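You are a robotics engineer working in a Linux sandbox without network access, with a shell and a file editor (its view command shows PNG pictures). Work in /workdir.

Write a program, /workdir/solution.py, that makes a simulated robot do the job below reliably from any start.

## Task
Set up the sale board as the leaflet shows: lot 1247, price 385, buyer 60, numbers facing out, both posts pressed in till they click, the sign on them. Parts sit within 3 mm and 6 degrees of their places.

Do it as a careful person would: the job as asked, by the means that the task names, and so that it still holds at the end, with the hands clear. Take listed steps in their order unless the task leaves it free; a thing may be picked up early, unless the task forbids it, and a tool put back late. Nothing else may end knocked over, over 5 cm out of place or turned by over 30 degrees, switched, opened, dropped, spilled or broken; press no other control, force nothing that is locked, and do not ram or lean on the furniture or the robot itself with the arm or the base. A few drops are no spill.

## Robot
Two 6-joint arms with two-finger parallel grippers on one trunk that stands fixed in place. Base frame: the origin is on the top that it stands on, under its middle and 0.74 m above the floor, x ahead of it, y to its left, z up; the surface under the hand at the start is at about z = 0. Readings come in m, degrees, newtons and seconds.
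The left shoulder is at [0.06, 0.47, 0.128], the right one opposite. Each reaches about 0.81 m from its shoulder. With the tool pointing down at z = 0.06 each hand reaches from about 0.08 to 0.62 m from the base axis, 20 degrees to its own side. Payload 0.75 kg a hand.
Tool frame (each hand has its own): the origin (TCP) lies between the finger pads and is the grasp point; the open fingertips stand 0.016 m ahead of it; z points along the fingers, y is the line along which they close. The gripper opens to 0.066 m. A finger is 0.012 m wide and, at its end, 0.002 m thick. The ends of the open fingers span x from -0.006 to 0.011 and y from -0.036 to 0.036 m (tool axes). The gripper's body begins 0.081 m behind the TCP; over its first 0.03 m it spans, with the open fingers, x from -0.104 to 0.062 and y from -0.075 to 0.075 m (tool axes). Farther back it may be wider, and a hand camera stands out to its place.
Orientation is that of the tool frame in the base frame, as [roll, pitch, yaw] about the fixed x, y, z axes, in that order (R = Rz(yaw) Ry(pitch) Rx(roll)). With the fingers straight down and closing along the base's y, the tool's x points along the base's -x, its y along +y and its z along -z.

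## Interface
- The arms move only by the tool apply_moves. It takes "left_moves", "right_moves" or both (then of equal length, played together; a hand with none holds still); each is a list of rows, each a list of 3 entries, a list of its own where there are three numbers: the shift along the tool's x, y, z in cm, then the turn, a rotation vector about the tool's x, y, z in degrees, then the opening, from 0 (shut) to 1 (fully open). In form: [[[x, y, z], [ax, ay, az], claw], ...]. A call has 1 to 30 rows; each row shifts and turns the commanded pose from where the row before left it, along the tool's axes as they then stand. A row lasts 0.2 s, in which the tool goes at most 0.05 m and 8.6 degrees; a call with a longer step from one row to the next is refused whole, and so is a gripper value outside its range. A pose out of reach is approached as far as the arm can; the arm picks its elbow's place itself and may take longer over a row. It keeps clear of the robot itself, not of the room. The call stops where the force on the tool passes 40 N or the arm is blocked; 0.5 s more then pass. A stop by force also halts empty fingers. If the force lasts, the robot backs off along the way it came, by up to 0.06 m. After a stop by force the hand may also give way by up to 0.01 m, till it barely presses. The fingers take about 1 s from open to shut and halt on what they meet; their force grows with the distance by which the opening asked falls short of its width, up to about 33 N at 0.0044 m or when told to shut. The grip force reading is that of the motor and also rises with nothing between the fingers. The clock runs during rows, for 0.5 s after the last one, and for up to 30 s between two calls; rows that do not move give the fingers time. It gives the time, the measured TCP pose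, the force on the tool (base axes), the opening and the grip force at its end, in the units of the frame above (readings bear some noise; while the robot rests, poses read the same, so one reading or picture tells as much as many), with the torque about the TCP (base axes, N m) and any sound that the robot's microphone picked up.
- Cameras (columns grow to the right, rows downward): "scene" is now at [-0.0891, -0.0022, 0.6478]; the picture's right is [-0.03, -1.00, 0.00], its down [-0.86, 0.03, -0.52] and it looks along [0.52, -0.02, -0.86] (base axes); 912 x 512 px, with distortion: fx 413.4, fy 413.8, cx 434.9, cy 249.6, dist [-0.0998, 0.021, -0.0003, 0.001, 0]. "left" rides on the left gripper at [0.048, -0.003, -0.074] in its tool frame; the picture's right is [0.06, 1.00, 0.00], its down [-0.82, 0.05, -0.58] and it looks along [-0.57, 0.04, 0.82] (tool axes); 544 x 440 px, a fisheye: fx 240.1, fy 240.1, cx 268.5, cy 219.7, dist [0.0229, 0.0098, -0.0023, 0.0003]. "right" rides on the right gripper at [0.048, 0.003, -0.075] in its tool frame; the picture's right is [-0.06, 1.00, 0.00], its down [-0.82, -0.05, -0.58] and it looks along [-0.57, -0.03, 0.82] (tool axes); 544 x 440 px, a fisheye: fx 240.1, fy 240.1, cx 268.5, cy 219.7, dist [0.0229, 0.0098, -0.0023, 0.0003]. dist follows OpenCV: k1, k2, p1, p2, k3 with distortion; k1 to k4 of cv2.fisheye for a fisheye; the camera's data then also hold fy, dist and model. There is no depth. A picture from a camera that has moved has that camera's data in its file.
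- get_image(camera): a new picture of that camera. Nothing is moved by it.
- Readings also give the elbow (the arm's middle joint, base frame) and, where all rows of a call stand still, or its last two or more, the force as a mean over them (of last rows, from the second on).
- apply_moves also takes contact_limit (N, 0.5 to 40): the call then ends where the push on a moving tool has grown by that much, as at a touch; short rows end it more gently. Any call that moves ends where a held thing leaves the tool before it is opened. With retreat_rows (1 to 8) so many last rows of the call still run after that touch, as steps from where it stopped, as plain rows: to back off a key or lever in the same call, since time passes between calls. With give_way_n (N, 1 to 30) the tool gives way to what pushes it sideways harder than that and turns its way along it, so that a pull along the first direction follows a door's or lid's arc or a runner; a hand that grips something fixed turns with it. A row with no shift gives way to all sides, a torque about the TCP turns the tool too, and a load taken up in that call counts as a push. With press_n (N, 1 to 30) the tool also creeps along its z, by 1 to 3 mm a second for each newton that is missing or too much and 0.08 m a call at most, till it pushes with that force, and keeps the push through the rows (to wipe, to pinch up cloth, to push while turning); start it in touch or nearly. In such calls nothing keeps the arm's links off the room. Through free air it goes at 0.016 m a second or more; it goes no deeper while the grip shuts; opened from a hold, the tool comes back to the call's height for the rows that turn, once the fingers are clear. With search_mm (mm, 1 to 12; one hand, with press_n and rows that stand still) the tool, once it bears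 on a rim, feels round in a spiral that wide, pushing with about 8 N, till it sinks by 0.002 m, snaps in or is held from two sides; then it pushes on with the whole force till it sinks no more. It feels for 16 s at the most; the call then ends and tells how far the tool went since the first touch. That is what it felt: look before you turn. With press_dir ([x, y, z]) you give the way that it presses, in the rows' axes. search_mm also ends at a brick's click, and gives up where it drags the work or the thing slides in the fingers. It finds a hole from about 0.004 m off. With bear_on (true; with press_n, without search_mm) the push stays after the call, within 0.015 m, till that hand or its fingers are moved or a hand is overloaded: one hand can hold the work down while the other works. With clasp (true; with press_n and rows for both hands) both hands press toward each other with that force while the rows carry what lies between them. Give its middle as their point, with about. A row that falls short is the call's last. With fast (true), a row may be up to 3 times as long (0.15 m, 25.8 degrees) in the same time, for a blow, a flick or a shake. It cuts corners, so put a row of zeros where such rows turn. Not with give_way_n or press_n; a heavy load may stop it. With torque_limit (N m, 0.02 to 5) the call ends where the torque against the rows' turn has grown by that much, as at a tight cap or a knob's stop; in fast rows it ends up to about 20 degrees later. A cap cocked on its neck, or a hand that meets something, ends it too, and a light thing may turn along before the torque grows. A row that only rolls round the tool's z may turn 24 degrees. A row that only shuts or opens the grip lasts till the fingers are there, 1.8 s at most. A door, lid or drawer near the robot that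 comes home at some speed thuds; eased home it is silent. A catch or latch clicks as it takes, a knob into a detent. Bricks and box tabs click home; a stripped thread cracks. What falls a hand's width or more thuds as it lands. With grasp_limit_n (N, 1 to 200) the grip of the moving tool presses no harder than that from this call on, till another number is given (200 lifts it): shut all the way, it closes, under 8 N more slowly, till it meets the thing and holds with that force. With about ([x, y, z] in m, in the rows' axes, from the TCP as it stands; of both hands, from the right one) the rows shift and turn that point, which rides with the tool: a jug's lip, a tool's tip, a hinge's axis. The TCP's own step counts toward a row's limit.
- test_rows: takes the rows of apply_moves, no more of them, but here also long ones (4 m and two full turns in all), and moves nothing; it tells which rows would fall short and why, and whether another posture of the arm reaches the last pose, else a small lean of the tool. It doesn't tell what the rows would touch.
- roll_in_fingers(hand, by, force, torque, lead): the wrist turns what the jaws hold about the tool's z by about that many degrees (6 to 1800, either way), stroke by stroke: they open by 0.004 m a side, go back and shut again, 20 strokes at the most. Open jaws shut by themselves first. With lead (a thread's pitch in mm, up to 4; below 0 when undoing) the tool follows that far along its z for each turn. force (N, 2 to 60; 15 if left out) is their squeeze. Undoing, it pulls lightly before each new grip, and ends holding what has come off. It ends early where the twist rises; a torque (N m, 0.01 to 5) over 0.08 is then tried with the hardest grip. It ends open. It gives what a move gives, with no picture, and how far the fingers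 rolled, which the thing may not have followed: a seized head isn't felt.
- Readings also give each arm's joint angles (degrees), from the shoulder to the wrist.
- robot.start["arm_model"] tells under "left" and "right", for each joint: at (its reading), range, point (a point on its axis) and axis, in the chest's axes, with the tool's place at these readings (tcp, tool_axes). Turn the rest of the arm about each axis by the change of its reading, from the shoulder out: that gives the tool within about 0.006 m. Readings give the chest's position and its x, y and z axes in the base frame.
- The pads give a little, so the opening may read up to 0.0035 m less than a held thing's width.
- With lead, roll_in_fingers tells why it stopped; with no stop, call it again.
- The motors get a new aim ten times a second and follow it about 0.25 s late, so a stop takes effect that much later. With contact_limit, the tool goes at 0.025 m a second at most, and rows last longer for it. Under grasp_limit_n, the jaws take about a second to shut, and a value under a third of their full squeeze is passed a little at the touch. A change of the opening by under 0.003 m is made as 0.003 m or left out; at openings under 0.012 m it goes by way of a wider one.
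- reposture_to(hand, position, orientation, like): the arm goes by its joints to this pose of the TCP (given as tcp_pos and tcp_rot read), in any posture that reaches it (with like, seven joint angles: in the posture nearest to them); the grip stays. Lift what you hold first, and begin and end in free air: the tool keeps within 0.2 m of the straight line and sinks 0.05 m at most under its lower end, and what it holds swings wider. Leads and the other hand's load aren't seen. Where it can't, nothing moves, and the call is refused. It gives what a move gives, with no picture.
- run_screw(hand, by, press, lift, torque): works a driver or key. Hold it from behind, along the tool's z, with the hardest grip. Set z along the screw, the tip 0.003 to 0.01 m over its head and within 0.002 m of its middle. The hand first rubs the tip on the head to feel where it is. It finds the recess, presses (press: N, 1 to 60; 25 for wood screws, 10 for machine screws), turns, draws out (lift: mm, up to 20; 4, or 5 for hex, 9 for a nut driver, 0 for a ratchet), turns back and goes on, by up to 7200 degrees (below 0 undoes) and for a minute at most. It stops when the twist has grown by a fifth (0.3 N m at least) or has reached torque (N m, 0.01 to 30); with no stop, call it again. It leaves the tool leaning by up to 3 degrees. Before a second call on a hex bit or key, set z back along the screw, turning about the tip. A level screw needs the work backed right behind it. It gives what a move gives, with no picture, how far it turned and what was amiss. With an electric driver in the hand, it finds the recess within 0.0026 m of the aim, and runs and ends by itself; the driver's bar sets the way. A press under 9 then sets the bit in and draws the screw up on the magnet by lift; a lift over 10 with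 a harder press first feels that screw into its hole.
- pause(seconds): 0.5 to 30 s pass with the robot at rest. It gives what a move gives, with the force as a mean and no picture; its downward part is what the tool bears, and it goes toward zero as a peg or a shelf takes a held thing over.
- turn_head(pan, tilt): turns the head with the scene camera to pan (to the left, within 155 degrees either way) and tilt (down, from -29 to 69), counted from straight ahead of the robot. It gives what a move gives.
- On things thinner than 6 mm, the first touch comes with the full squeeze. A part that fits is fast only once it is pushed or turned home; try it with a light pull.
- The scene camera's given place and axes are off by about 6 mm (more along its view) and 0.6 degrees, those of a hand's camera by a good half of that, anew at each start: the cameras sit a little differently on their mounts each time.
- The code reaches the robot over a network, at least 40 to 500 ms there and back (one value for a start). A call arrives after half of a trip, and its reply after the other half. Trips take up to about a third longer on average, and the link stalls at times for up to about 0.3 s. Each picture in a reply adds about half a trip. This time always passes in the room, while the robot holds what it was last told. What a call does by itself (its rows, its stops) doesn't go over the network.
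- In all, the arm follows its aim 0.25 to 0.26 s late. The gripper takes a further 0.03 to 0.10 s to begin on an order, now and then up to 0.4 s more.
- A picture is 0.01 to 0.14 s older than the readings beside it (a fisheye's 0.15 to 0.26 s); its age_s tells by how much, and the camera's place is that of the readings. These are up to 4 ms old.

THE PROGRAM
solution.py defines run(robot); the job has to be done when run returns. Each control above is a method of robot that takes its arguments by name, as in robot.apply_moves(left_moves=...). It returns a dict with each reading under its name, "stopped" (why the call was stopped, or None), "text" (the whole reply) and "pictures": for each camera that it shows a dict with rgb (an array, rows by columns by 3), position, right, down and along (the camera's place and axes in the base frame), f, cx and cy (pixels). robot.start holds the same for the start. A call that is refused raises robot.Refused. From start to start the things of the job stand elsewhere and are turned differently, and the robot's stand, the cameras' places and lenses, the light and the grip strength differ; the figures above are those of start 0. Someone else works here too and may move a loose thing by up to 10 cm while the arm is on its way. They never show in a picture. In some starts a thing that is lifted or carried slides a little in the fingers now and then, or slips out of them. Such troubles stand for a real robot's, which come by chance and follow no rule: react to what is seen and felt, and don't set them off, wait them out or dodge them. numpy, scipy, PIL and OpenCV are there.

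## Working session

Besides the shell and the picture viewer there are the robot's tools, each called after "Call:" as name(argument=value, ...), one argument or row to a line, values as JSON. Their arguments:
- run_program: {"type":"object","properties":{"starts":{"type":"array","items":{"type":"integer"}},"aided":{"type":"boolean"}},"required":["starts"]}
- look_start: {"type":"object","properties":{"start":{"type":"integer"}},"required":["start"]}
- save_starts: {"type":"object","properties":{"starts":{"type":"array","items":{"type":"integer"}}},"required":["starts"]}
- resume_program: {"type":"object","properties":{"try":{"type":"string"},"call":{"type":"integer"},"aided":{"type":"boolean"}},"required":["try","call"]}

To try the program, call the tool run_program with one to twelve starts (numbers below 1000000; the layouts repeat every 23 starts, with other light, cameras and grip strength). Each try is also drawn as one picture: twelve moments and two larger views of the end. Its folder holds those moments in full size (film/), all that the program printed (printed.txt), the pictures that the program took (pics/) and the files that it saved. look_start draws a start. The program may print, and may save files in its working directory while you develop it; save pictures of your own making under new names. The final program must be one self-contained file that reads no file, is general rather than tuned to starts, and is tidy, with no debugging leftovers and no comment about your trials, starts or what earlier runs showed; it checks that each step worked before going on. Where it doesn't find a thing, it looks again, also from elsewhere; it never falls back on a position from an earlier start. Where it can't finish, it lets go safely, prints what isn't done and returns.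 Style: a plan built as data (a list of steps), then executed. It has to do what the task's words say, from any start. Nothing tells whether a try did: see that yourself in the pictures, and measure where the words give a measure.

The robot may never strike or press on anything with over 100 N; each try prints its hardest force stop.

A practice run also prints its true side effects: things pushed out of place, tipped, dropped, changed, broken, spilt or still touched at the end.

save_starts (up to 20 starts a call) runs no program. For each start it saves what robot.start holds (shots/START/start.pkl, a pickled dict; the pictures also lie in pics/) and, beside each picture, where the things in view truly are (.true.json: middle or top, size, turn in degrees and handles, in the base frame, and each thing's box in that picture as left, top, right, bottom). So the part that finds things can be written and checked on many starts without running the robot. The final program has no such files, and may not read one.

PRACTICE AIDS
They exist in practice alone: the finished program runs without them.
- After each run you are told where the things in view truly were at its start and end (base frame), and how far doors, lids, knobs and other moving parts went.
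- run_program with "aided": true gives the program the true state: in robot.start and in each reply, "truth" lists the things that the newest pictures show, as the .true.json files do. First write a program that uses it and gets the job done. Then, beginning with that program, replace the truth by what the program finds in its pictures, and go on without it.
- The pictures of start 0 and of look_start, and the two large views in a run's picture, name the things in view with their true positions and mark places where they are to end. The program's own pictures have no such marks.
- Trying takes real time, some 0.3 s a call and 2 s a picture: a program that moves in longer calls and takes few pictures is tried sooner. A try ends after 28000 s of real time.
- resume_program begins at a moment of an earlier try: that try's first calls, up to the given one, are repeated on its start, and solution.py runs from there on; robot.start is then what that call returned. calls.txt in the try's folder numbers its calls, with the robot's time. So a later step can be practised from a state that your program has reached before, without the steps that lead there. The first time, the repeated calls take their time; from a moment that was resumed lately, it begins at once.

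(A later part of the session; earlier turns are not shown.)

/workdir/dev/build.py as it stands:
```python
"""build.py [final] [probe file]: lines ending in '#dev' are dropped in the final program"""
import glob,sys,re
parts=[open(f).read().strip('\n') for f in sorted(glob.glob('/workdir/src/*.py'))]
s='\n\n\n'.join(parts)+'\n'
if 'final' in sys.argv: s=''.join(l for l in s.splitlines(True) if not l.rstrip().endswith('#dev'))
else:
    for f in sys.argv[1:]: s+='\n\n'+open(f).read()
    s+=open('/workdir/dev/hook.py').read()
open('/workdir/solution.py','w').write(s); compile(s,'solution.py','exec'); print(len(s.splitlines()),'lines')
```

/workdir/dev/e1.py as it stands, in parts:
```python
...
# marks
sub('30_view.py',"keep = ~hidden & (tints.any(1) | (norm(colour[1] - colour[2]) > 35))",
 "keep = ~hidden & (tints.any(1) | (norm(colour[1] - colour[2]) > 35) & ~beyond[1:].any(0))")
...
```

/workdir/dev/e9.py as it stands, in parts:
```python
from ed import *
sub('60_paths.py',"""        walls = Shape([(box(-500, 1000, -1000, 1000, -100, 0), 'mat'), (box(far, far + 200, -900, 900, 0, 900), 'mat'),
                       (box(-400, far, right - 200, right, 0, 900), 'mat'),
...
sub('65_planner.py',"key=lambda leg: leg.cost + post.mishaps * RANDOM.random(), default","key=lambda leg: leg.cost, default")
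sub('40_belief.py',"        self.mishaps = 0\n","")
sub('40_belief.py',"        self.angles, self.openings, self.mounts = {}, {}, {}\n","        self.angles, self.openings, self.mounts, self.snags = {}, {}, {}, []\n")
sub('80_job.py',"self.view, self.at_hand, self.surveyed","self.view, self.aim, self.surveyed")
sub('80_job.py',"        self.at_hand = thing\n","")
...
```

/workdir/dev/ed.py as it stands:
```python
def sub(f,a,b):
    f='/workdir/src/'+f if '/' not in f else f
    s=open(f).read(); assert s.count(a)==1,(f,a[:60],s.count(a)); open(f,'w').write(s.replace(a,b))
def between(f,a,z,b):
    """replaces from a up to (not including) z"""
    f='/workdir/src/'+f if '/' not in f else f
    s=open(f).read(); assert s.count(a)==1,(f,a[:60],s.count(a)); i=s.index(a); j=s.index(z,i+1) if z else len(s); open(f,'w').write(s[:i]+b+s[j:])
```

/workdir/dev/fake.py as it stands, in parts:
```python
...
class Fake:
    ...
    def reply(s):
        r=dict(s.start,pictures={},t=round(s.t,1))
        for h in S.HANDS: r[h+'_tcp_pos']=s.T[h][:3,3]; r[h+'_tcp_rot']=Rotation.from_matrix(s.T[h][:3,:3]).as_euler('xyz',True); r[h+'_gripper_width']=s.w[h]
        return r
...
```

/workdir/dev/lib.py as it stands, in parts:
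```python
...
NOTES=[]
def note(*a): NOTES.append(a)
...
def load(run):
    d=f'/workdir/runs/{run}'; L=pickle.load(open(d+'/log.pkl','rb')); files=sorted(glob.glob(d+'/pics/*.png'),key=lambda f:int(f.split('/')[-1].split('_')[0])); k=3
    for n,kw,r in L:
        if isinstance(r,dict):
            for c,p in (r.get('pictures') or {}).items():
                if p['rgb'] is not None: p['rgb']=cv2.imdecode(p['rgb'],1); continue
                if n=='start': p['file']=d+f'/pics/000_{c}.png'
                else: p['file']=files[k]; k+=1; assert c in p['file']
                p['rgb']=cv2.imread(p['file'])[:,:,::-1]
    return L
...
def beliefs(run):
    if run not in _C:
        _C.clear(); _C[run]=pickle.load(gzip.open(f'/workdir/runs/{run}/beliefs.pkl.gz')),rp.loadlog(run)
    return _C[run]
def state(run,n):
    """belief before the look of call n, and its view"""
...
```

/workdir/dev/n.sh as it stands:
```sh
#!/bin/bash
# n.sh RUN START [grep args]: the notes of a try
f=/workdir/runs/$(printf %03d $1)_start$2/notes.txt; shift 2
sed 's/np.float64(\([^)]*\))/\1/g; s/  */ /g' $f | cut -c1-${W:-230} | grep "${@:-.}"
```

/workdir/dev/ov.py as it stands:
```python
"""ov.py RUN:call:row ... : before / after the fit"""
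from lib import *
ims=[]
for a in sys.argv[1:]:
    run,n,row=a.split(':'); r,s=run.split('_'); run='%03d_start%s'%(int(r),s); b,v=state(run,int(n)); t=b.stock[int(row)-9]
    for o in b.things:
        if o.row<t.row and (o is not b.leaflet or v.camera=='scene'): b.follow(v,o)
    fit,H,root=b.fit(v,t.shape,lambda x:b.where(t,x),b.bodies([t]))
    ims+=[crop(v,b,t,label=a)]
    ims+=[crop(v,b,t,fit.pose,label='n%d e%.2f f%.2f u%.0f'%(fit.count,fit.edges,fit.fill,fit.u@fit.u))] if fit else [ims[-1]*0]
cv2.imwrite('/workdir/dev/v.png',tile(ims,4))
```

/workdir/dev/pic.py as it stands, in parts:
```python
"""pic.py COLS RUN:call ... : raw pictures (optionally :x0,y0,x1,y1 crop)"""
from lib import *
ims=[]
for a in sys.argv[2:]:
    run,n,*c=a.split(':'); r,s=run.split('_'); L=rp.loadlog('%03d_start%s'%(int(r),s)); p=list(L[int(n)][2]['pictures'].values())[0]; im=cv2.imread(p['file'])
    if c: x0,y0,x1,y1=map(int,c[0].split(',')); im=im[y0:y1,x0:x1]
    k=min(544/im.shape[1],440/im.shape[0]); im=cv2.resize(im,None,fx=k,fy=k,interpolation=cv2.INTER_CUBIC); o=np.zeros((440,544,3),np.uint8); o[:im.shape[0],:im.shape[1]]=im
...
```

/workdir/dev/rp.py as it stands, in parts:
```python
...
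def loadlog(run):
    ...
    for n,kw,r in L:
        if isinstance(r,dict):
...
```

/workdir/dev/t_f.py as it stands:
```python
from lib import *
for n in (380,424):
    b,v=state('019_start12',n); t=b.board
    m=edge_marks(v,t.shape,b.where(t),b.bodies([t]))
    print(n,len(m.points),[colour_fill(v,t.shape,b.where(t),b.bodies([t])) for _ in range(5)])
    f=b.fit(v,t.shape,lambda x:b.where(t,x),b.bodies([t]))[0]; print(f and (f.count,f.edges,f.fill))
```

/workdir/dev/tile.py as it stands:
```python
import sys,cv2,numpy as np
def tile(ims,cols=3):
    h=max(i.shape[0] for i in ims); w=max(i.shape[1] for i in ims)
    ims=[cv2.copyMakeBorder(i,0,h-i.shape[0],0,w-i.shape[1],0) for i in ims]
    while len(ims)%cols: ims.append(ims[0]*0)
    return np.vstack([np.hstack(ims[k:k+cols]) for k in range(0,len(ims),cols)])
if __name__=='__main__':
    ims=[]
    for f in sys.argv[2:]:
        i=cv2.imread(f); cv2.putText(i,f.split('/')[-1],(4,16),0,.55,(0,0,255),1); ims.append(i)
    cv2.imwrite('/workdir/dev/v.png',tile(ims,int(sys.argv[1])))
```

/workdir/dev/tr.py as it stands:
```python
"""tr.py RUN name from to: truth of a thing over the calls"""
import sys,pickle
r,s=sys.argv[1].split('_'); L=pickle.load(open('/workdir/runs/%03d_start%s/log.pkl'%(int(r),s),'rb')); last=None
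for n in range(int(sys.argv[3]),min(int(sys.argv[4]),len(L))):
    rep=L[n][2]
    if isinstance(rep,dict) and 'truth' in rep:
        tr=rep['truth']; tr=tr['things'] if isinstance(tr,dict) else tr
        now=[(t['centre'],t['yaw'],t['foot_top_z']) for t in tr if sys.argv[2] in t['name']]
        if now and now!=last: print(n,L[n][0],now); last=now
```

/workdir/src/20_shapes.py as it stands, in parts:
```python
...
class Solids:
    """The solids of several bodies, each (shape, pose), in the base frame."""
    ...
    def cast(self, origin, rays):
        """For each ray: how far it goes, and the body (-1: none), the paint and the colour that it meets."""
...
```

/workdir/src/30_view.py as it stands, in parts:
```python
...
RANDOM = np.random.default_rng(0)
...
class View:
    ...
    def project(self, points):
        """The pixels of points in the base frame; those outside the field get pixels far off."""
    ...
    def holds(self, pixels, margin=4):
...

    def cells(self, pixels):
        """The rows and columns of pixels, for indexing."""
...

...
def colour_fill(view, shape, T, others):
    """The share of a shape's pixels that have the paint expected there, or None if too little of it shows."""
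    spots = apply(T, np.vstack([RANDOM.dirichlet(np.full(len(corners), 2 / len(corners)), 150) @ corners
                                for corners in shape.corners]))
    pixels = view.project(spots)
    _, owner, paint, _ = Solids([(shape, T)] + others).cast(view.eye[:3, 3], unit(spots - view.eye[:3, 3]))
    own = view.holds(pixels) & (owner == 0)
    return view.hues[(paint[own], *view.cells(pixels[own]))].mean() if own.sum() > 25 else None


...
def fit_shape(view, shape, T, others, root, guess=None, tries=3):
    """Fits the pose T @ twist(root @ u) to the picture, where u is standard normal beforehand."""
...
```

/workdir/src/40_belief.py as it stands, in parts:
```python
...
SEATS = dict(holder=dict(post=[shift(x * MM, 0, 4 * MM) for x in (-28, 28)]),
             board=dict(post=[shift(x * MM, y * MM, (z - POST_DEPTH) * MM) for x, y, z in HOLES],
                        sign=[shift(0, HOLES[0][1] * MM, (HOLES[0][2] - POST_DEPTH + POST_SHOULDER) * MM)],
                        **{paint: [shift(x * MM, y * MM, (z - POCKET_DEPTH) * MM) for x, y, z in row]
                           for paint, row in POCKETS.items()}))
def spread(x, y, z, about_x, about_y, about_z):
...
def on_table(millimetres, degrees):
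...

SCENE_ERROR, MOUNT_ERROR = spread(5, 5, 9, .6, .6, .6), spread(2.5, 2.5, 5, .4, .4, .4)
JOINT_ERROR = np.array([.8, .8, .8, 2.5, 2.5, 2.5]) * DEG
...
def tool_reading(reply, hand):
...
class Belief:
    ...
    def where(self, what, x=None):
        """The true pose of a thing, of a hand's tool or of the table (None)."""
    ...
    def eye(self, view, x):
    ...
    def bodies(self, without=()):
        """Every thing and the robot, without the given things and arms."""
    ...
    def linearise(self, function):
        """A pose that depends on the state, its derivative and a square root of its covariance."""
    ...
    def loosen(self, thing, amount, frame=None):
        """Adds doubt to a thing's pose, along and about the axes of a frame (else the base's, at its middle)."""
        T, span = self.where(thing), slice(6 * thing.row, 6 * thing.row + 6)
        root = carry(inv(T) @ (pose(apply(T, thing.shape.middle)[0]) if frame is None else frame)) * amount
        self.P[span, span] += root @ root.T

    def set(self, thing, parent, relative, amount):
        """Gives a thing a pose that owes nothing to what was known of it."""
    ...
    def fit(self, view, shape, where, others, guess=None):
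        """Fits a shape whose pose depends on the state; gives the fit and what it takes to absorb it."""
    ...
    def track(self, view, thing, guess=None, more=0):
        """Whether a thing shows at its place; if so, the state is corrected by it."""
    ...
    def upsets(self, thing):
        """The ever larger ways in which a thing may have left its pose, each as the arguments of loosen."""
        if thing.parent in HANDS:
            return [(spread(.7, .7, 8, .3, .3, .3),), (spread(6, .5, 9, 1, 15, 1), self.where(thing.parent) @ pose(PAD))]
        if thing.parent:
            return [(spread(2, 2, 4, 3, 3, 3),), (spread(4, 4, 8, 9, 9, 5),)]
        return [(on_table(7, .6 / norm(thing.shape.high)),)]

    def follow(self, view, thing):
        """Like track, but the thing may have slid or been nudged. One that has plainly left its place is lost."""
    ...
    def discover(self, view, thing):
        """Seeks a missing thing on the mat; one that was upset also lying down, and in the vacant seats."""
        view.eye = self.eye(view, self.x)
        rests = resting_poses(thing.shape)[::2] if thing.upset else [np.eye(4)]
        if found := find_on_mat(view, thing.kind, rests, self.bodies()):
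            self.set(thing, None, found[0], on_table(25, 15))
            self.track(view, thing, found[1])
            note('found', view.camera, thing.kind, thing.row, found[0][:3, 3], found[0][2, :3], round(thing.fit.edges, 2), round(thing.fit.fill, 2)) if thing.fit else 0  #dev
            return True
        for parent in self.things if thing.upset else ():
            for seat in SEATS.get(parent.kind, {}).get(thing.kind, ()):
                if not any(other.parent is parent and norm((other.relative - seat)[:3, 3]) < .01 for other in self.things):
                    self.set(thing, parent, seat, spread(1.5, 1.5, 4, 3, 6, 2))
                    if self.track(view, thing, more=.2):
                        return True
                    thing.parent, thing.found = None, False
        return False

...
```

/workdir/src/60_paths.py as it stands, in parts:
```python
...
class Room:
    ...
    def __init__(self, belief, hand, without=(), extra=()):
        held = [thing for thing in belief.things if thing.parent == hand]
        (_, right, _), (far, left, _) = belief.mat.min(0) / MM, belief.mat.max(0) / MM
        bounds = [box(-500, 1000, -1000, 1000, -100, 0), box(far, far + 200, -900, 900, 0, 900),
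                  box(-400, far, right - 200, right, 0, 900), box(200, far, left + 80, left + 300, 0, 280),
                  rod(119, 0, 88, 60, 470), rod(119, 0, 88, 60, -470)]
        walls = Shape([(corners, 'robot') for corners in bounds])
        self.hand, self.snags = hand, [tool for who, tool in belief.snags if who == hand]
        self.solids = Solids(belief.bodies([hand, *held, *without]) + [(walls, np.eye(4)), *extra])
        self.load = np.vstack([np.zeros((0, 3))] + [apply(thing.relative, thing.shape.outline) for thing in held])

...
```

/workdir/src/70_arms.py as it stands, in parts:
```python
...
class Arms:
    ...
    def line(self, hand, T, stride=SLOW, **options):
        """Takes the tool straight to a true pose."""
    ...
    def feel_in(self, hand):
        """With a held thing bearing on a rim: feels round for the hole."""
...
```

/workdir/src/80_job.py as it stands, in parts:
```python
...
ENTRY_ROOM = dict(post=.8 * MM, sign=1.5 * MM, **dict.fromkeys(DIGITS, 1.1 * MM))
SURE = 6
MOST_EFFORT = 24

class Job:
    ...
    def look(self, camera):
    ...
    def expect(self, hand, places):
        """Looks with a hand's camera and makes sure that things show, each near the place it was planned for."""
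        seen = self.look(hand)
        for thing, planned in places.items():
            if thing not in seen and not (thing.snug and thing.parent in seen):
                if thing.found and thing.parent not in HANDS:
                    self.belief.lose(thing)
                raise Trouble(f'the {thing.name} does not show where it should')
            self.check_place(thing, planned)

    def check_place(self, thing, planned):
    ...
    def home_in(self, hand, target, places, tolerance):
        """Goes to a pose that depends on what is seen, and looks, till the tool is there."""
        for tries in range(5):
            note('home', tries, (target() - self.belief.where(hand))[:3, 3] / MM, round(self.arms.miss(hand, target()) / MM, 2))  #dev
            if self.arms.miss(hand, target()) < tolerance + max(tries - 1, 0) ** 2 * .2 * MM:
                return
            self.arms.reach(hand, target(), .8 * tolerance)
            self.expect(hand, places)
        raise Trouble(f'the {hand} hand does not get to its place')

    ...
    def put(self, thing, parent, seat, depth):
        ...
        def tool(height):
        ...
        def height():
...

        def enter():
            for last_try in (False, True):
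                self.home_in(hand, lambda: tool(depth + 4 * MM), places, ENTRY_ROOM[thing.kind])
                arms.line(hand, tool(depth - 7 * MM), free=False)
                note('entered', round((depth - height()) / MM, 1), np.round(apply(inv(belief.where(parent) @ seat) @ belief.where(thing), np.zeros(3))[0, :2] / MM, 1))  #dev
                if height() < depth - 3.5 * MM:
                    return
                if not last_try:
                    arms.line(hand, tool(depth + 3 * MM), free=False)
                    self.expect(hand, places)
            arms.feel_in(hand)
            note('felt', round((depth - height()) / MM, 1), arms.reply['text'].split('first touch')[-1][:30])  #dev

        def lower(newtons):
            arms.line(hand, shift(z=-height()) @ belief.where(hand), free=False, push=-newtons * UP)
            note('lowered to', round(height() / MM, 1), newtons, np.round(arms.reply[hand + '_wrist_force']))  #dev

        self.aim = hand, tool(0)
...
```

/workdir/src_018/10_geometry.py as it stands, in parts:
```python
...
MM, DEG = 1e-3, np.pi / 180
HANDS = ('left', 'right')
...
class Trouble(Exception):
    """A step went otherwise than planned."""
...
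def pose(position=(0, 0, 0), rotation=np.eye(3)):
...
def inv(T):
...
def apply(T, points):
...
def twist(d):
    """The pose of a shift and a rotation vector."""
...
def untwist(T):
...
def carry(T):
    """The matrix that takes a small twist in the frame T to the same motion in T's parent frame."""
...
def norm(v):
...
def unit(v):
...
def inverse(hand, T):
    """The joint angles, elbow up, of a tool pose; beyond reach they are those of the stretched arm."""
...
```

View /workdir/dev/v.png

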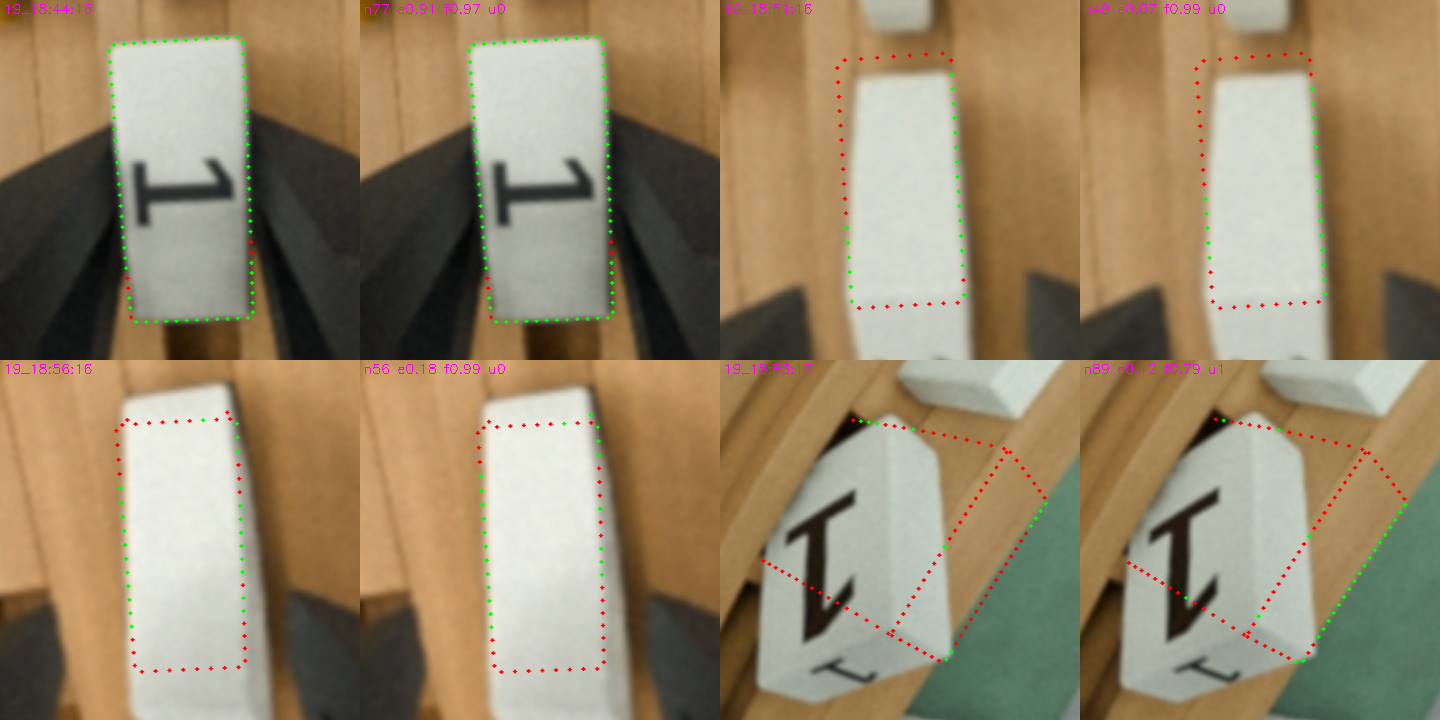

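```bash
cd /workdir/dev; python tr.py 19_18 "figure one" 49 240 | head -30;  python tr.py 19_18 "stepped" 20 60; python pic.py 3 19_18:44 19_18:51 19_18:56 19_18:81 19_18:85 19_18:99; cp v.png v2.png
```

```text
49 apply_moves [([0.374, -0.038, 0.117], -101.0, [0.083, 0.151])]
172 apply_moves [([0.369, -0.036, 0.152], -100.0, [0.118, 0.186])]
173 apply_moves [([0.363, -0.045, 0.278], -100.0, [0.245, 0.31])]
175 apply_moves [([0.375, -0.026, 0.147], -101.0, [0.119, 0.175])]
177 apply_moves [([0.374, -0.027, 0.129], -101.0, [0.101, 0.157])]
178 apply_moves [([0.375, -0.027, 0.129], -101.0, [0.101, 0.157])]
179 apply_moves [([0.377, -0.027, 0.128], -101.0, [0.1, 0.156])]
180 apply_moves [([0.376, -0.026, 0.128], -101.0, [0.1, 0.157])]
182 apply_moves [([0.375, -0.026, 0.129], -101.0, [0.101, 0.157])]
183 apply_moves [([0.376, -0.026, 0.128], -101.0, [0.1, 0.156])]
184 apply_moves [([0.376, -0.026, 0.129], -101.0, [0.101, 0.157])]
186 apply_moves [([0.376, -0.026, 0.125], -101.0, [0.096, 0.153])]
187 apply_moves [([0.376, -0.026, 0.127], -100.0, [0.099, 0.155])]
189 apply_moves [([0.376, -0.026, 0.128], -101.0, [0.1, 0.156])]
191 apply_moves [([0.376, -0.026, 0.131], -101.0, [0.103, 0.159])]
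193 apply_moves [([0.375, -0.027, 0.121], -101.0, [0.092, 0.149])]
194 apply_moves [([0.375, -0.027, 0.112], -101.0, [0.084, 0.14])]
20 apply_moves [([0.339, -0.043, 0.066], -101.0, [0.0, 0.132])]
```

```bash
cd /workdir/dev; cat > t_en.py <<'E'
import re,glob,sys,numpy as np
rows=[]
for f in sorted(glob.glob(f'/workdir/runs/{sys.argv[1]}_start*/notes.txt')):
    step=None;last=None;nh=0
    for l in open(f):
        if '=====' in l: step=l.split('=====')[1].strip()
        m=re.search(r'home (\d) \[(.*)\] ([\d.]+)',l)
        if m: last=(int(m[1]),[float(x) for x in m[2].split()],float(m[3]))
        m=re.search(r'\[(\d+) .*entered (-?[\d.]+) \[(.*)\]',l)
        if m: rows.append((f.split('/')[-2],int(m[1]),'post' if 'post' in step else 'sign' if 'sign' in step else 'block',float(m[2]),[float(x) for x in m[3].split()],last))
for k in ('block','post','sign'):
    R=[r for r in rows if r[2]==k]; ok=[r for r in R if r[3]>3.5]
    print(k,len(R),'ok',len(ok),'ok offs rms',np.sqrt((np.array([r[4] for r in ok])**2).mean(0)).round(2),'homes',np.bincount([r[5][0] for r in R]))
    for r in R:
        if r[3]<=3.5: print('   ',r[0][4:],r[1],r[3],r[4],r[5])
E
python t_en.py 019; grep -h "felt" /workdir/runs/019_start*/notes.txt | cut -c1-80
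```

```text
block 127 ok 98 ok offs rms [0.58 0.62] homes [ 1 63 45 15  3]
    start12 30 3.1 [-0.4, -0.2] (2, [-0.31, 0.21, 1.04], 0.65)
    start12 33 3.4 [-0.3, -0.4] (0, [-0.03, -0.24, 2.05], 0.79)
    start13 168 1.8 [1.0, -0.3] (2, [-1.04, 0.31, -0.71], 1.25)
    start14 55 1.9 [1.1, 0.0] (2, [0.14, -0.62, 0.03], 0.71)
    start14 165 1.3 [-1.3, 0.1] (1, [0.47, 0.47, -0.49], 0.97)
    start15 74 -0.5 [0.3, 1.1] (2, [-0.23, 0.45, -1.85], 0.8)
    start15 84 3.3 [-0.3, -0.5] (2, [0.23, 0.64, -0.01], 0.72)
    start15 254 1.9 [0.4, 0.3] (1, [-0.37, 0.85, -0.11], 1.02)
    start15 272 2.5 [0.1, -0.9] (3, [-0.63, 0.94, 0.12], 1.18)
    start15 302 2.3 [1.5, -2.1] (2, [0.87, 0.89, -0.02], 1.25)
    start16 36 2.8 [-0.2, -0.9] (2, [0.46, -0.05, 0.15], 0.62)
    start16 46 1.7 [0.1, -0.2] (2, [0.56, 0.14, 1.03], 0.83)
    start16 186 1.0 [-1.2, -0.5] (2, [0.11, -0.2, 1.86], 0.76)
    start16 307 2.3 [-1.2, -1.1] (4, [0.26, -0.08, 0.25], 0.39)
    start17 268 1.2 [2.4, -1.1] (2, [0.09, -0.67, 2.41], 1.03)
    start18 31 1.2 [1.6, -0.2] (1, [-0.59, -0.35, 0.25], 0.73)
    start18 45 1.3 [1.3, -0.6] (3, [-1.24, -0.56, -0.21], 1.37)
    start18 186 0.9 [-0.3, -0.1] (2, [-0.7, -0.67, 0.54], 1.07)
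    start18 281 1.9 [0.7, -0.0] (2, [-0.57, -0.23, -0.84], 0.83)
    start18 462 2.4 [0.3, -0.1] (1, [-0.03, -0.14, -0.41], 0.3)
    start18 479 1.7 [-1.9, 0.4] (3, [-1.7, -0.17, 0.08], 1.8)
    start20 148 2.1 [1.3, 0.4] (1, [-0.35, 0.25, 0.66], 0.56)
    start20 156 2.6 [0.2, 0.1] (2, [-1.01, 0.32, 0.08], 1.18)
    start22 61 -0.3 [0.8, -2.0] (1, [-0.5, 0.39, 0.18], 0.86)
    start22 71 1.1 [0.4, -1.0] (2, [-0.46, 0.78, 0.39], 0.94)
    start22 160 1.8 [1.8, -0.2] (2, [0.36, -0.43, 2.05], 1.26)
    start22 207 3.0 [1.5, 0.5] (1, [0.75, -0.57, -0.4], 1.08)
    start22 276 2.7 [-1.1, -0.5] (1, [-0.4, -0.12, -0.74], 0.56)
    start4 31 2.8 [0.1, -0.7] (1, [0.52, -0.24, 0.91], 0.8)
post 24 ok 17 ok offs rms [0.68 0.61] homes [0 8 6 6 4]
    start12 475 0.9 [0.0, -0.6] (2, [-0.02, 0.41, -0.61], 0.48)
    start12 482 0.2 [0.8, -0.5] (1, [-0.16, -0.02, -0.18], 0.29)
    start16 357 1.9 [0.5, -0.3] (2, [-0.22, -0.59, -0.2], 0.87)
    start16 370 1.1 [0.7, -0.9] (2, [-0.44, -0.4, 0.88], 0.89)
    start17 337 1.3 [-0.1, 0.3] (4, [0.03, -1.27, -1.26], 1.41)
    start17 417 0.6 [2.3, -0.8] (4, [-0.27, -0.75, -0.52], 1.01)
    start17 440 1.1 [-0.7, -0.2] (4, [0.07, -1.23, 2.03], 1.54)
sign 11 ok 9 ok offs rms [0.55 0.58] homes [0 8 2 0 1]
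    start12 522 3.3 [-0.3, -0.3] (1, [-0.49, 0.65, 2.22], 1.44)
    start12 527 0.2 [0.6, 1.0] (1, [-0.24, 1.09, 0.26], 1.39)
[34 t=83.3] felt 16.2 : [0.0012, 0.0001, -0.0025]
[483 t=953.6] felt 17.3 : [0.0011, 0.0003, -0.0169]
[528 t=1049.8] felt 20.8 : [-0.0005, 0.0007, -0.0023]
[85 t=178.6] felt 15.3 : [0.0001, 0.0016, -0.0012]
[273 t=505.8] felt 14.8 : [-0.0003, 0.0001, -0.0126]
[47 t=78.0] felt 15.2 : [-0.0011, -0.0009, -0.0128]
[371 t=605.1] felt 13.6 : [0.0051, -0.0055, -0.0127]
[441 t=820.8] felt 24.4 : [-0.0001, -0.0004, -0.0232]
[46 t=79.0] felt 9.5 : [-0.0011, -0.0055, -0.0082]
[480 t=872.5] felt 9.8 : [-0.0019, -0.0087, -0.0083]
[157 t=289.1] felt 17.7 : [-0.0026, 0.0012, -0.0028]
[72 t=134.6] felt 14.9 : [-0.0019, -0.0005, -0.001]
```

```bash
cd /workdir/dev; cat > t_jo.py <<'E'
from lib import *
run,hand,a,z=sys.argv[1],sys.argv[2],int(sys.argv[3]),int(sys.argv[4])
r,s=run.split('_'); L=rp.loadlog('%03d_start%s'%(int(r),s))
T=None; qp=None
for n,(name,kw,rep) in enumerate(L[:z+1]):
    if not isinstance(rep,dict): continue
    if name=='reposture_to' and kw['hand']==hand: T=pose(kw['position'],Rotation.from_euler('xyz',kw['orientation'],True).as_matrix())
    if name=='apply_moves' and hand+'_moves' in kw:
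        qs=[inverse(hand,T)]
        for p,w,c in kw[hand+'_moves']: T=T@twist(np.r_[np.array(p)/100,np.array(w)*DEG]); qs.append(inverse(hand,T))
        if rep['stopped'] or 'press_n' in kw: T=tool_reading(rep,hand)
        q=inverse(hand,tool_reading(rep,hand))
        if n>=a: print(n,len(qs)-1,'dorder',(qs[-1]-qs[0])/DEG,'dq',(q-qp)/DEG,'lag',(q-inverse(hand,T))/DEG, q/DEG if n==a else '')
        qp=q
E
python t_jo.py 19_17 right 369 396
```

```text
370 10 dorder [ 9.03 12.42 -9.59  4.95 -9.64 -6.96] dq [ 8.86 12.35 -9.37  4.85 -9.34 -7.12] lag [-0.04  0.81  0.58 -0.41  0.75  0.32] 
372 3 dorder [-0.09 -1.96  1.98  0.98 -1.68 -1.51] dq [ 0.01 -0.31  1.55  0.59 -1.61 -1.29] lag [ 0.06  2.46  0.15 -0.8   0.83  0.53] 
373 3 dorder [-0.03  2.08 -0.02  0.35 -0.23 -0.31] dq [-0.01  0.45  0.19  0.37 -0.35 -0.48] lag [ 0.09  0.83  0.36 -0.78  0.7   0.36] 
374 3 dorder [-0.03 -2.01 -0.41  0.11  0.    0.  ] dq [ 0.02  0.12 -1.57  0.07  0.32  0.09] lag [ 0.14  2.96 -0.79 -0.82  1.03  0.45] 
375 2 dorder [-0.05 -0.33  0.35  0.05 -0.13 -0.07] dq [-0.03 -0.36  0.61  0.13 -0.35 -0.19] lag [ 0.16  2.92 -0.53 -0.74  0.81  0.33] 
377 2 dorder [-0.1  -0.2   0.44 -0.   -0.02 -0.06] dq [-0.27 -0.54  1.23  0.39 -0.52 -0.42] lag [-0.01  2.58  0.26 -0.35  0.31 -0.04] 
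378 3 dorder [ 0.27  2.48 -0.64 -0.64  0.74  0.52] dq [ 0.    0.25  0.26 -0.27  0.35  0.21] lag [-0.28  0.35  1.16  0.02 -0.08 -0.35] 
379 2 dorder [ 0.21  0.24 -0.38 -0.21  0.29  0.33] dq [ 0.31  0.23 -0.16 -0.29  0.16  0.64] lag [-0.18  0.33  1.38 -0.06 -0.22 -0.04] 
380 2 dorder [-0.26  0.01  0.05  0.4   0.08 -0.36] dq [-0.03  0.24 -0.31  0.09  0.15 -0.05] lag [ 0.05  0.56  1.02 -0.38 -0.14  0.27] 
382 3 dorder [-0.15 -2.29  0.6   0.24 -0.64 -0.43] dq [-0.2  -0.11  0.03  0.4  -0.06 -0.63] lag [ 0.    2.74  0.45 -0.22  0.44  0.07] 
383 2 dorder [ 0.19 -0.13 -0.35 -0.26 -0.03  0.38] dq [ 0.06 -0.01 -1.07 -0.4   0.28  0.73] lag [-0.13  2.87 -0.27 -0.36  0.74  0.43] 
384 2 dorder [ 0.07 -0.14  0.37  0.15 -0.31 -0.04] dq [ 0.04 -0.19  0.53  0.18 -0.41 -0.27] lag [-0.15  2.81 -0.12 -0.33  0.65  0.2 ] 
385 3 dorder [ 0.05  2.22  0.32 -0.17  0.53 -0.1 ] dq [ 0.11  0.03  1.04 -0.19 -0.28 -0.25] lag [-0.09  0.62  0.6  -0.34 -0.16  0.04] 
387 3 dorder [-0.21 -1.95 -0.51  0.06  0.41 -0.06] dq [ 0.   -0.12 -0.03 -0.07  0.41  0.09] lag [ 0.12  2.45  1.09 -0.47 -0.16  0.19] 
388 3 dorder [-0.11  2.02 -0.35  0.22  0.01 -0.04] dq [-0.04  0.16 -0.3   0.23  0.05 -0.18] lag [ 0.19  0.59  1.14 -0.46 -0.12  0.05] 
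389 3 dorder [-0.06 -0.03  0.06 -0.22 -0.78  0.09] dq [-0.1   0.16 -0.25 -0.17 -0.03  0.  ] lag [ 0.15  0.78  0.83 -0.41  0.62 -0.03] 
390 3 dorder [ 0.25 -2.01 -0.1   0.13 -0.06  0.16] dq [-0.04 -0.1  -0.33  0.64 -0.12 -0.1 ] lag [-0.15  2.69  0.6   0.1   0.55 -0.29] 
392 2 dorder [ 0.02 -0.33  0.43 -0.26 -0.03  0.05] dq [-0.04 -0.44 -0.03 -0.31 -0.11  0.23] lag [-0.21  2.58  0.14  0.06  0.46 -0.11] 
393 3 dorder [ 0.12  2.36  0.12 -0.17  0.6  -0.22] dq [ 0.08  0.03  1.19 -0.26 -0.26 -0.5 ] lag [-0.25  0.26  1.2  -0.04 -0.4  -0.38] 
394 3 dorder [ 0.03  0.27 -0.2   0.38  0.34  0.35] dq [ 0.06  0.53 -0.61 -0.1   0.65  0.66] lag [-0.22  0.52  0.78 -0.51 -0.09 -0.07] 
395 3 dorder [-0.02 -2.27 -0.37  0.2  -0.81 -0.25] dq [ 0.03 -0.04 -0.42  0.14 -0.21  0.07] lag [-0.17  2.75  0.74 -0.57  0.51  0.25] 
```

```bash
cd /workdir/dev; W=170 ./n.sh 19 15 | awk -F'[][ ]' '$2>=26 && $2<=72' | grep -v "home" | head -30; python tr.py 19_15 "stepped" 0 100; echo; W=170 ./n.sh 19 4 | awk -F'[][ ]' '$2>=150 && $2<=175' | grep -v home | head -30; echo;  W=170 ./n.sh 19 16 | awk -F'[][ ]' '$2>=52 && $2<=70' | grep -v home
```

```text
[28 t=56.7] put white [ 2.13 0.46 -0.01 0. 0. -0.2 ] (61, 1.0)
[30 t=62.7] ===== the 1 of the lot
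[30 t=62.7] plan 0.2 [(0, 'r', 22, 0.0), (1, 'r', 22, 0.2)]
[32 t=70.2] miss right board 9 0.15 [(266, 0.08, 0.58, 5), (242, 0.18, 0.85, 16)]
[32 t=70.2] lost board 9
[38 t=81.9] shut white 16.7 for 18.0
[39 t=83.8] plan 0.2 [(0, 'r', 480, 0.1), (1, 'r', 480, 0.2)]
[41 t=87.0] miss right white 16 0.3 [(103, 0.39, 0.98, 1), (102, 0.39, 0.97, 0)]
[41 t=87.0] miss right white 16 14.999999999999998 [(103, 0.39, 0.98, 1), (84, 0.45, 0.96, 2)]
[41 t=87.0] found right board 9 [ 0.39 -0.06 0. ] [0. 0. 1.] 0.97 0.92
[41 t=87.0] TROUBLE the white block does not show where it should
[43 t=95.1] ===== the 1 of the lot
[43 t=95.1] plan 11.8 [(0, 'r', 480, 0.4), (2, 'r', 480, 1.0), (2, 'r', 35, 1.9), (1, 'r', 35, 5.4)]
[43 t=95.1] plan 8.8 [(0, 'r', 480, 1.9), (146, 'r', 480, 1.9), (146, 'r', 8, 1.3), (1, 'r', 8, 2.1)]
[48 t=107.6] lowered to -0.6 1.5 [1. 1. 4.]
[51 t=111.5] put white [-2.14 -0.49 -0.04 0.01 -0.02 0.39] (70, 0.95)
[53 t=118.4] ===== the 1 of the lot
[53 t=118.4] plan 3.1 [(0, 'r', 8, 1.1), (1, 'r', 8, 2.0)]
[59 t=127.9] shut white 16.7 for 18.0
[60 t=129.6] plan 1.8 [(0, 'r', 480, 1.0), (1, 'r', 480, 1.8)]
0 start [([0.376, -0.097, 0.066], -83.0, [0.0, 0.132])]
31 apply_moves [([0.395, -0.061, 0.066], -83.0, [0.0, 0.132])]
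85 apply_moves [([0.394, -0.061, 0.066], -83.0, [0.0, 0.132])]

[152 t=343.7] lowered to -1.1 1.5 [0. 0. 5.]
[155 t=346.8] put white [-0.34 0.49 -0.03 0.01 0.04 -0.23] (72, 1.0)
[157 t=351.8] ===== the 4 of the lot
[157 t=351.8] plan 3.3 [(0, 'r', 25, 1.0), (1, 'r', 25, 2.3)]
[161 t=360.3] miss right white 18 0.15 [(89, 0.49, 0.97, 0), (89, 0.51, 1.0, 0)]
[161 t=360.3] lost white 18
[163 t=364.4] TROUBLE the white block does not show where it should
[165 t=368.7] found scene white 18 [ 0.41 -0.37 0. ] [0. 0. 1.] 0.94 0.99
[165 t=368.7] ===== the 4 of the lot
[165 t=368.7] plan 5.5 [(0, 'r', 10, 2.1), (1, 'r', 10, 3.4)]
[165 t=368.7] plan 5.6 [(0, 'r', 10, 2.2), (1, 'r', 10, 3.4)]
[170 t=380.1] shut white 17.0 for 18.0
[171 t=381.9] plan 3.2 [(0, 'r', 480, 1.8), (1, 'r', 480, 3.2)]

[54 t=89.4] ===== the 2 of the lot
[54 t=89.4] plan 3.7 [(0, 'r', 143, 3.1), (1, 'r', 23, 0.6)]
[58 t=99.9] miss right white 16 0.15 [(19, 0.69, 0.44, 0), (29, 0.77, 0.48, 1)]
[61 t=103.8] shut white 16.9 for 18.0
[62 t=105.4] plan 0.6 [(0, 'r', 480, 0.6), (1, 'r', 480, 0.6)]
[62 t=105.4] TROUBLE there is no free way for the right hand
[64 t=112.0] ===== the 2 of the lot
[64 t=112.0] plan 1.9 [(0, 'r', 480, 1.1), (1, 'r', 480, 1.9)]
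```

```bash
cd /workdir/dev; python ov.py 19_4:161:18 19_4:159:18 19_16:58:16 19_16:60:17 && python tr.py 19_4 "figure four" 150 172; W=170 ./n.sh 19 4 | awk -F'[][ ]' '$2>=157 && $2<=163'
```

```text
150 apply_moves [([0.409, -0.36, 0.035], 100.0, [0.007, 0.063])]
151 get_image [([0.408, -0.36, 0.034], 100.0, [0.006, 0.062])]
152 apply_moves [([0.407, -0.36, 0.028], 100.0, [0.0, 0.056])]
153 apply_moves [([0.407, -0.361, 0.028], 100.0, [0.0, 0.056])]
171 apply_moves [([0.407, -0.361, 0.065], 100.0, [0.037, 0.093])]
[157 t=351.8] ===== the 4 of the lot
[157 t=351.8] plan 3.3 [(0, 'r', 25, 1.0), (1, 'r', 25, 2.3)]
[159 t=357.8] home 0 [-1.39 0.09 -0.39] 1.5
[159 t=357.8] home 0 [ -5.44 23.22 -41.1 ] 26.88
[161 t=360.3] miss right white 18 0.15 [(89, 0.49, 0.97, 0), (89, 0.51, 1.0, 0)]
[161 t=360.3] lost white 18
[163 t=364.4] TROUBLE the white block does not show where it should
```

View /workdir/dev/v.png

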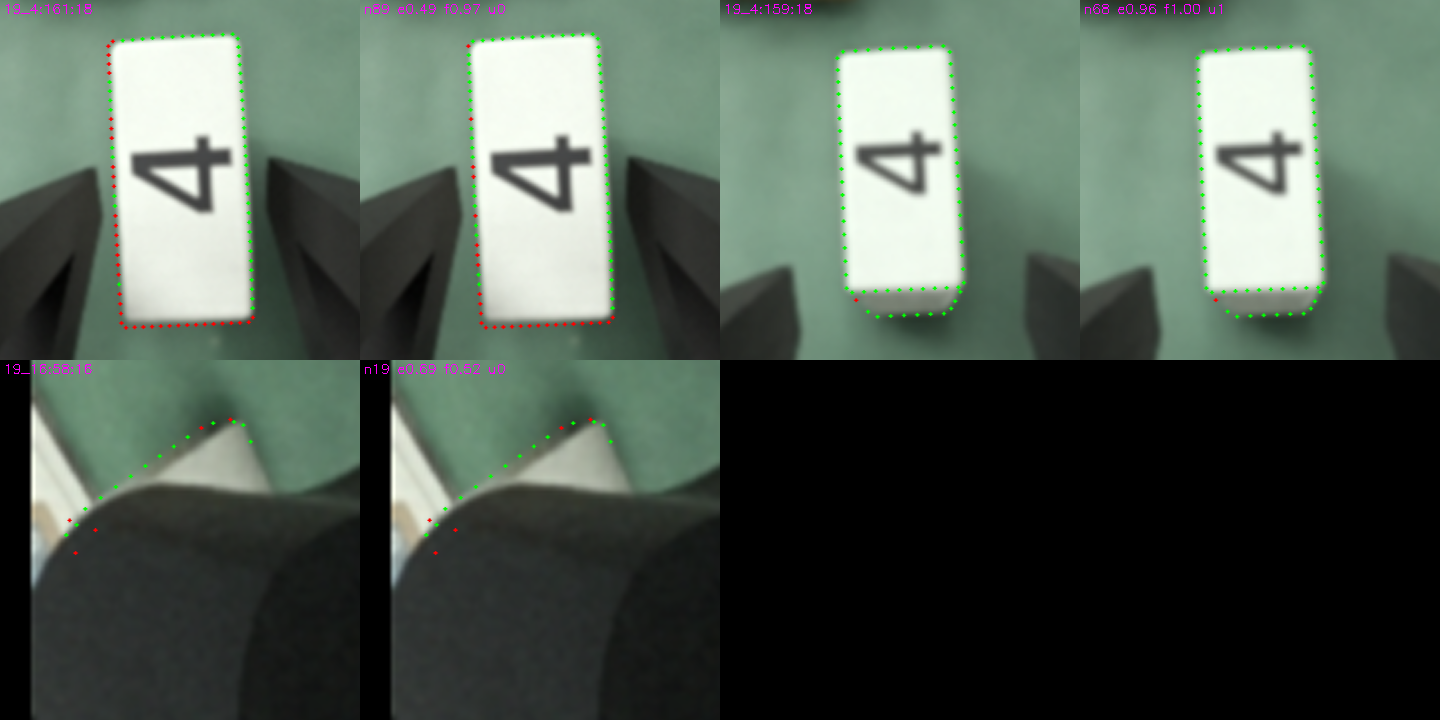

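```bash
cd /workdir/dev; cat > t_cr.py <<'E'
from lib import *
out=[]
for s in (4,12,15,17):
    run=f'019_start{s}'; L=rp.loadlog(run); B,_=beliefs(run); b=B[max(B)]
    for n,(name,kw,r) in enumerate(L):
        if name=='get_image' and kw['camera'] in HANDS and isinstance(L[n-1][2],dict) and L[n-1][0]=='apply_moves':
            c=kw['camera']; p=r['pictures'][c]; T=tool_reading(L[n-1][2],c)@b['mounts'][c]
            d=(np.array(p['position'])-T[:3,3])/MM; out.append(norm(d))
            if (s,n) in((4,161),(4,159)) or norm(d)>2.5: print(s,n,d,p.get('age_s'),r.get('t'),L[n-1][2]['t'])
print(np.percentile(out,[50,90,99]))
b,v=state('019_start4',161); t=b.stock[9]
b.follow(v,b.board)
T,H,root=b.linearise(lambda x: inv(b.eye(v,x))@b.where(t,x)); print(np.sqrt(np.diag(root@root.T))*np.repeat([1000,1/DEG],3))
f=fit_shape(v,t.shape,v.eye@T,b.bodies([t]),np.diag(spread(2,2,3,1,1,1))); print(f.edges,f.u*[2,2,3,1,1,1])
E
python t_cr.py
```

```text
4 159 [0.91 0.25 0.02] 0.183 None 357.8
4 161 [ 0.86  0.2  -0.09] 0.205 None 360.3
12 50 [ 0.39  1.04 -2.64] 0.164 None 114.1
[0.76 1.34 1.7 ]
[0.67 0.84 0.63 0.23 0.21 0.49]
1.0 [ 0.23 -0.28 -1.68  0.05  0.06 -0.02]
```

```bash
cd /workdir/dev; cat > e10.py <<'E'
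from ed import *
sub('30_view.py','''    spots = apply(T, np.vstack([RANDOM.dirichlet(np.full(len(corners), 2 / len(corners)), 150) @ corners
                                for corners in shape.corners]))
    pixels = view.project(spots)
    _, owner, paint, _ = Solids([(shape, T)] + others).cast(view.eye[:3, 3], unit(spots - view.eye[:3, 3]))
    own = view.holds(pixels) & (owner == 0)
    return view.hues[(paint[own], *view.cells(pixels[own]))].mean() if own.sum() > 25 else None
''','''    spots = apply(T, np.vstack([RANDOM.dirichlet(np.full(len(corners), 2 / len(corners)), count) @ corners
                                for corners, count in zip(shape.corners, np.where(shape.radii < .15, 150, 700))]))
    spots = spots[view.holds(view.project(spots))]
    _, owner, paint, _ = Solids([(shape, T)] + others).cast(view.eye[:3, 3], unit(spots - view.eye[:3, 3]))
    own = owner == 0
    return view.hues[(paint[own], *view.cells(view.project(spots[own])))].mean() if own.sum() > 25 else None
''')
sub('40_belief.py','''        """Adds doubt to a thing's pose, along and about the axes of a frame (else the base's, at its middle)."""
        T, span = self.where(thing), slice(6 * thing.row, 6 * thing.row + 6)
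        root = carry(inv(T) @ (pose(apply(T, thing.shape.middle)[0]) if frame is None else frame)) * amount
''','''        """Adds doubt to a thing's pose, along and about the axes of a frame. If none is given, it lies at the
        thing's middle and has the thing's own axes if that is in a seat, else the base's."""
        T, span = self.where(thing), slice(6 * thing.row, 6 * thing.row + 6)
        if frame is None:
            frame = pose(apply(T, thing.shape.middle)[0], T[:3, :3] if isinstance(thing.parent, Thing) else np.eye(3))
        root = carry(inv(T) @ frame) * amount
''')
sub('40_belief.py','''            return [(spread(2, 2, 4, 3, 3, 3),), (spread(4, 4, 8, 9, 9, 5),)]
        return [(on_table(7, .6 / norm(thing.shape.high)),)]
''','''            return [(spread(2, 2, 4, 3, 3, 3),), (cocked(thing.shape),), (spread(4, 4, 8, 9, 9, 5),)]
        return [(spread(7, 7, 1.2, .15, .15, .6 / norm(thing.shape.high)),)]
''')
sub('40_belief.py','''SCENE_ERROR, MOUNT''','''def cocked(shape):
    return spread(.16 / shape.high[0] ** .8 * 2, 1, 4, 2, min(.45 / shape.high[0], 20), 2)


SCENE_ERROR, MOUNT''')
sub('60_paths.py','''        self.hand, self.snags =''','''        mislaid = [(thing.shape, belief.where(thing)) for thing in belief.stock
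                   if not thing.known and belief.board in (thing, thing.parent)]
        self.hand, self.snags =''')
sub('60_paths.py','''+ [(walls, np.eye(4)), *extra])''','''+ [(walls, np.eye(4)), *mislaid, *extra])''')
E
cat ed.py; grep -n "cocked" ../src/*.py
```

```text
def sub(f,a,b):
    f='/workdir/src/'+f if '/' not in f else f
    s=open(f).read(); assert s.count(a)==1,(f,a[:60],s.count(a)); open(f,'w').write(s.replace(a,b))
def between(f,a,z,b):
    """replaces from a up to (not including) z"""
    f='/workdir/src/'+f if '/' not in f else f
    s=open(f).read(); assert s.count(a)==1,(f,a[:60],s.count(a)); i=s.index(a); j=s.index(z,i+1) if z else len(s); open(f,'w').write(s[:i]+b+s[j:])
```

```bash
cd /workdir/dev; sed -i 's/spread(.16 \/ shape.high\[0\] \*\* .8 \* 2, 1, 4, 2,/spread(8, 1, 5, 2,/' e10.py; cat >> e10.py <<'E'
sub('40_belief.py','self.set(thing, parent, seat, spread(1.5, 1.5, 4, 3, 6, 2))\n                    if self.track(view, thing, more=.2):\n                        return True\n',
 '''for amount in (spread(1.5, 1.5, 4, 3, 6, 2), cocked(thing.shape)):
                        self.set(thing, parent, seat, amount)
                        if self.track(view, thing, more=.2):
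                            return True
''')
sub('80_job.py','''        seen = self.look(hand)
        for thing, planned in places.items():
''','''        seen = self.look(hand)
        self.check_place(self.belief.board, None)
        for thing, planned in places.items():
''')
sub('80_job.py','for tries in range(5):','for tries in range(6):')
between('80_job.py','''        def enter():''','''        def lower(newtons):''','''        def enter():
            for tries in range(ENTRY_TRIES):
                if tries:
                    arms.line(hand, tool(depth + 5 * MM), free=False)
                    self.expect(hand, places)
                self.home_in(hand, lambda: tool(depth + 4 * MM), places, ENTRY_ROOM[thing.kind])
                arms.line(hand, tool(depth - 7.5 * MM), free=False)
                note('entered', round((depth - height()) / MM, 1), np.round(apply(inv(belief.where(parent) @ seat) @ belief.where(thing), np.zeros(3))[0, :2] / MM, 1))  #dev
                if height() < depth - 3.5 * MM:
                    return
            arms.feel_in(hand)
            self.expect(hand, places)
            note('felt', round((depth - height()) / MM, 1), arms.reply['text'].split('first touch')[-1][:30], np.arccos((inv(seat) @ belief.where(thing))[2, 2]) / DEG)  #dev
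            if (inv(seat) @ belief.where(thing))[2, 2] < np.cos(8 * DEG):
                raise Trouble(f'the {thing.name} is cocked')

''')
sub('80_job.py','SURE = 6\n','ENTRY_TRIES = 4\nSURE = 6\n')
E
python e10.py; export OMP_NUM_THREADS=1; cat > t_ck.py <<'E'
from lib import *
for n in (51,):
  for k in range(3):
    b,v=state('019_start18',n); t=b.stock[7]; b.follow(v,b.board); NOTES.clear()
    print(b.follow(v,t),t.fit.edges,untwist(inv(SEATS['board']['white'][0])@t.relative)*np.repeat([1000,1/DEG],3),NOTES)
b,v=state('019_start4',161); t=b.stock[9]; print(b.follow(v,t),t.fit.edges)
E
python t_ck.py; python t_f.py
```

```text
True 0.9999999999999994 [  -7.95    0.35   13.33  -65.85   -0.26 -167.5 ] [('miss', 'right', 'white', 16, np.float64(3.0), [(49, np.float64(0.07), np.float64(0.97), 0), (48, np.float64(0.43), np.float64(0.99), 2)]), ('miss', 'right', 'white', 16, np.float64(20.0), [(49, np.float64(0.07), np.float64(0.97), 0), (62, np.float64(1.0), np.float64(1.0), 14)])]
True 0.9999999999999992 [  -7.97    0.33   13.35  -65.95   -0.3  -167.48] [('miss', 'right', 'white', 16, np.float64(3.0), [(49, np.float64(0.07), np.float64(0.98), 0), (48, np.float64(0.43), np.float64(1.0), 2)]), ('miss', 'right', 'white', 16, np.float64(20.0), [(49, np.float64(0.07), np.float64(0.98), 0), (61, np.float64(1.0), np.float64(0.99), 14)])]
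True 0.9999999999999994 [ -7.95   0.33  13.31  65.74   0.32 167.54] [('miss', 'right', 'white', 16, np.float64(3.0), [(49, np.float64(0.07), np.float64(0.98), 0), (48, np.float64(0.43), np.float64(0.99), 2)]), ('miss', 'right', 'white', 16, np.float64(20.0), [(49, np.float64(0.07), np.float64(0.98), 0), (63, np.float64(1.0), np.float64(0.99), 14)])]
True 0.966642228742231
380 57 [np.float64(0.9823008849557522), np.float64(0.9696969696969697), np.float64(0.9652173913043478), np.float64(0.99), np.float64(0.9903846153846154)]
(57, np.float64(0.961597790596072), np.float64(0.9905660377358491))
424 62 [np.float64(0.975609756097561), np.float64(0.9923664122137404), np.float64(0.9922480620155039), np.float64(0.9745762711864406), np.float64(0.9905660377358491)]
(62, np.float64(0.9060311283263578), np.float64(0.9747899159663865))
```

```bash
cd /workdir; python dev/build.py
```

```text
2011 lines
```

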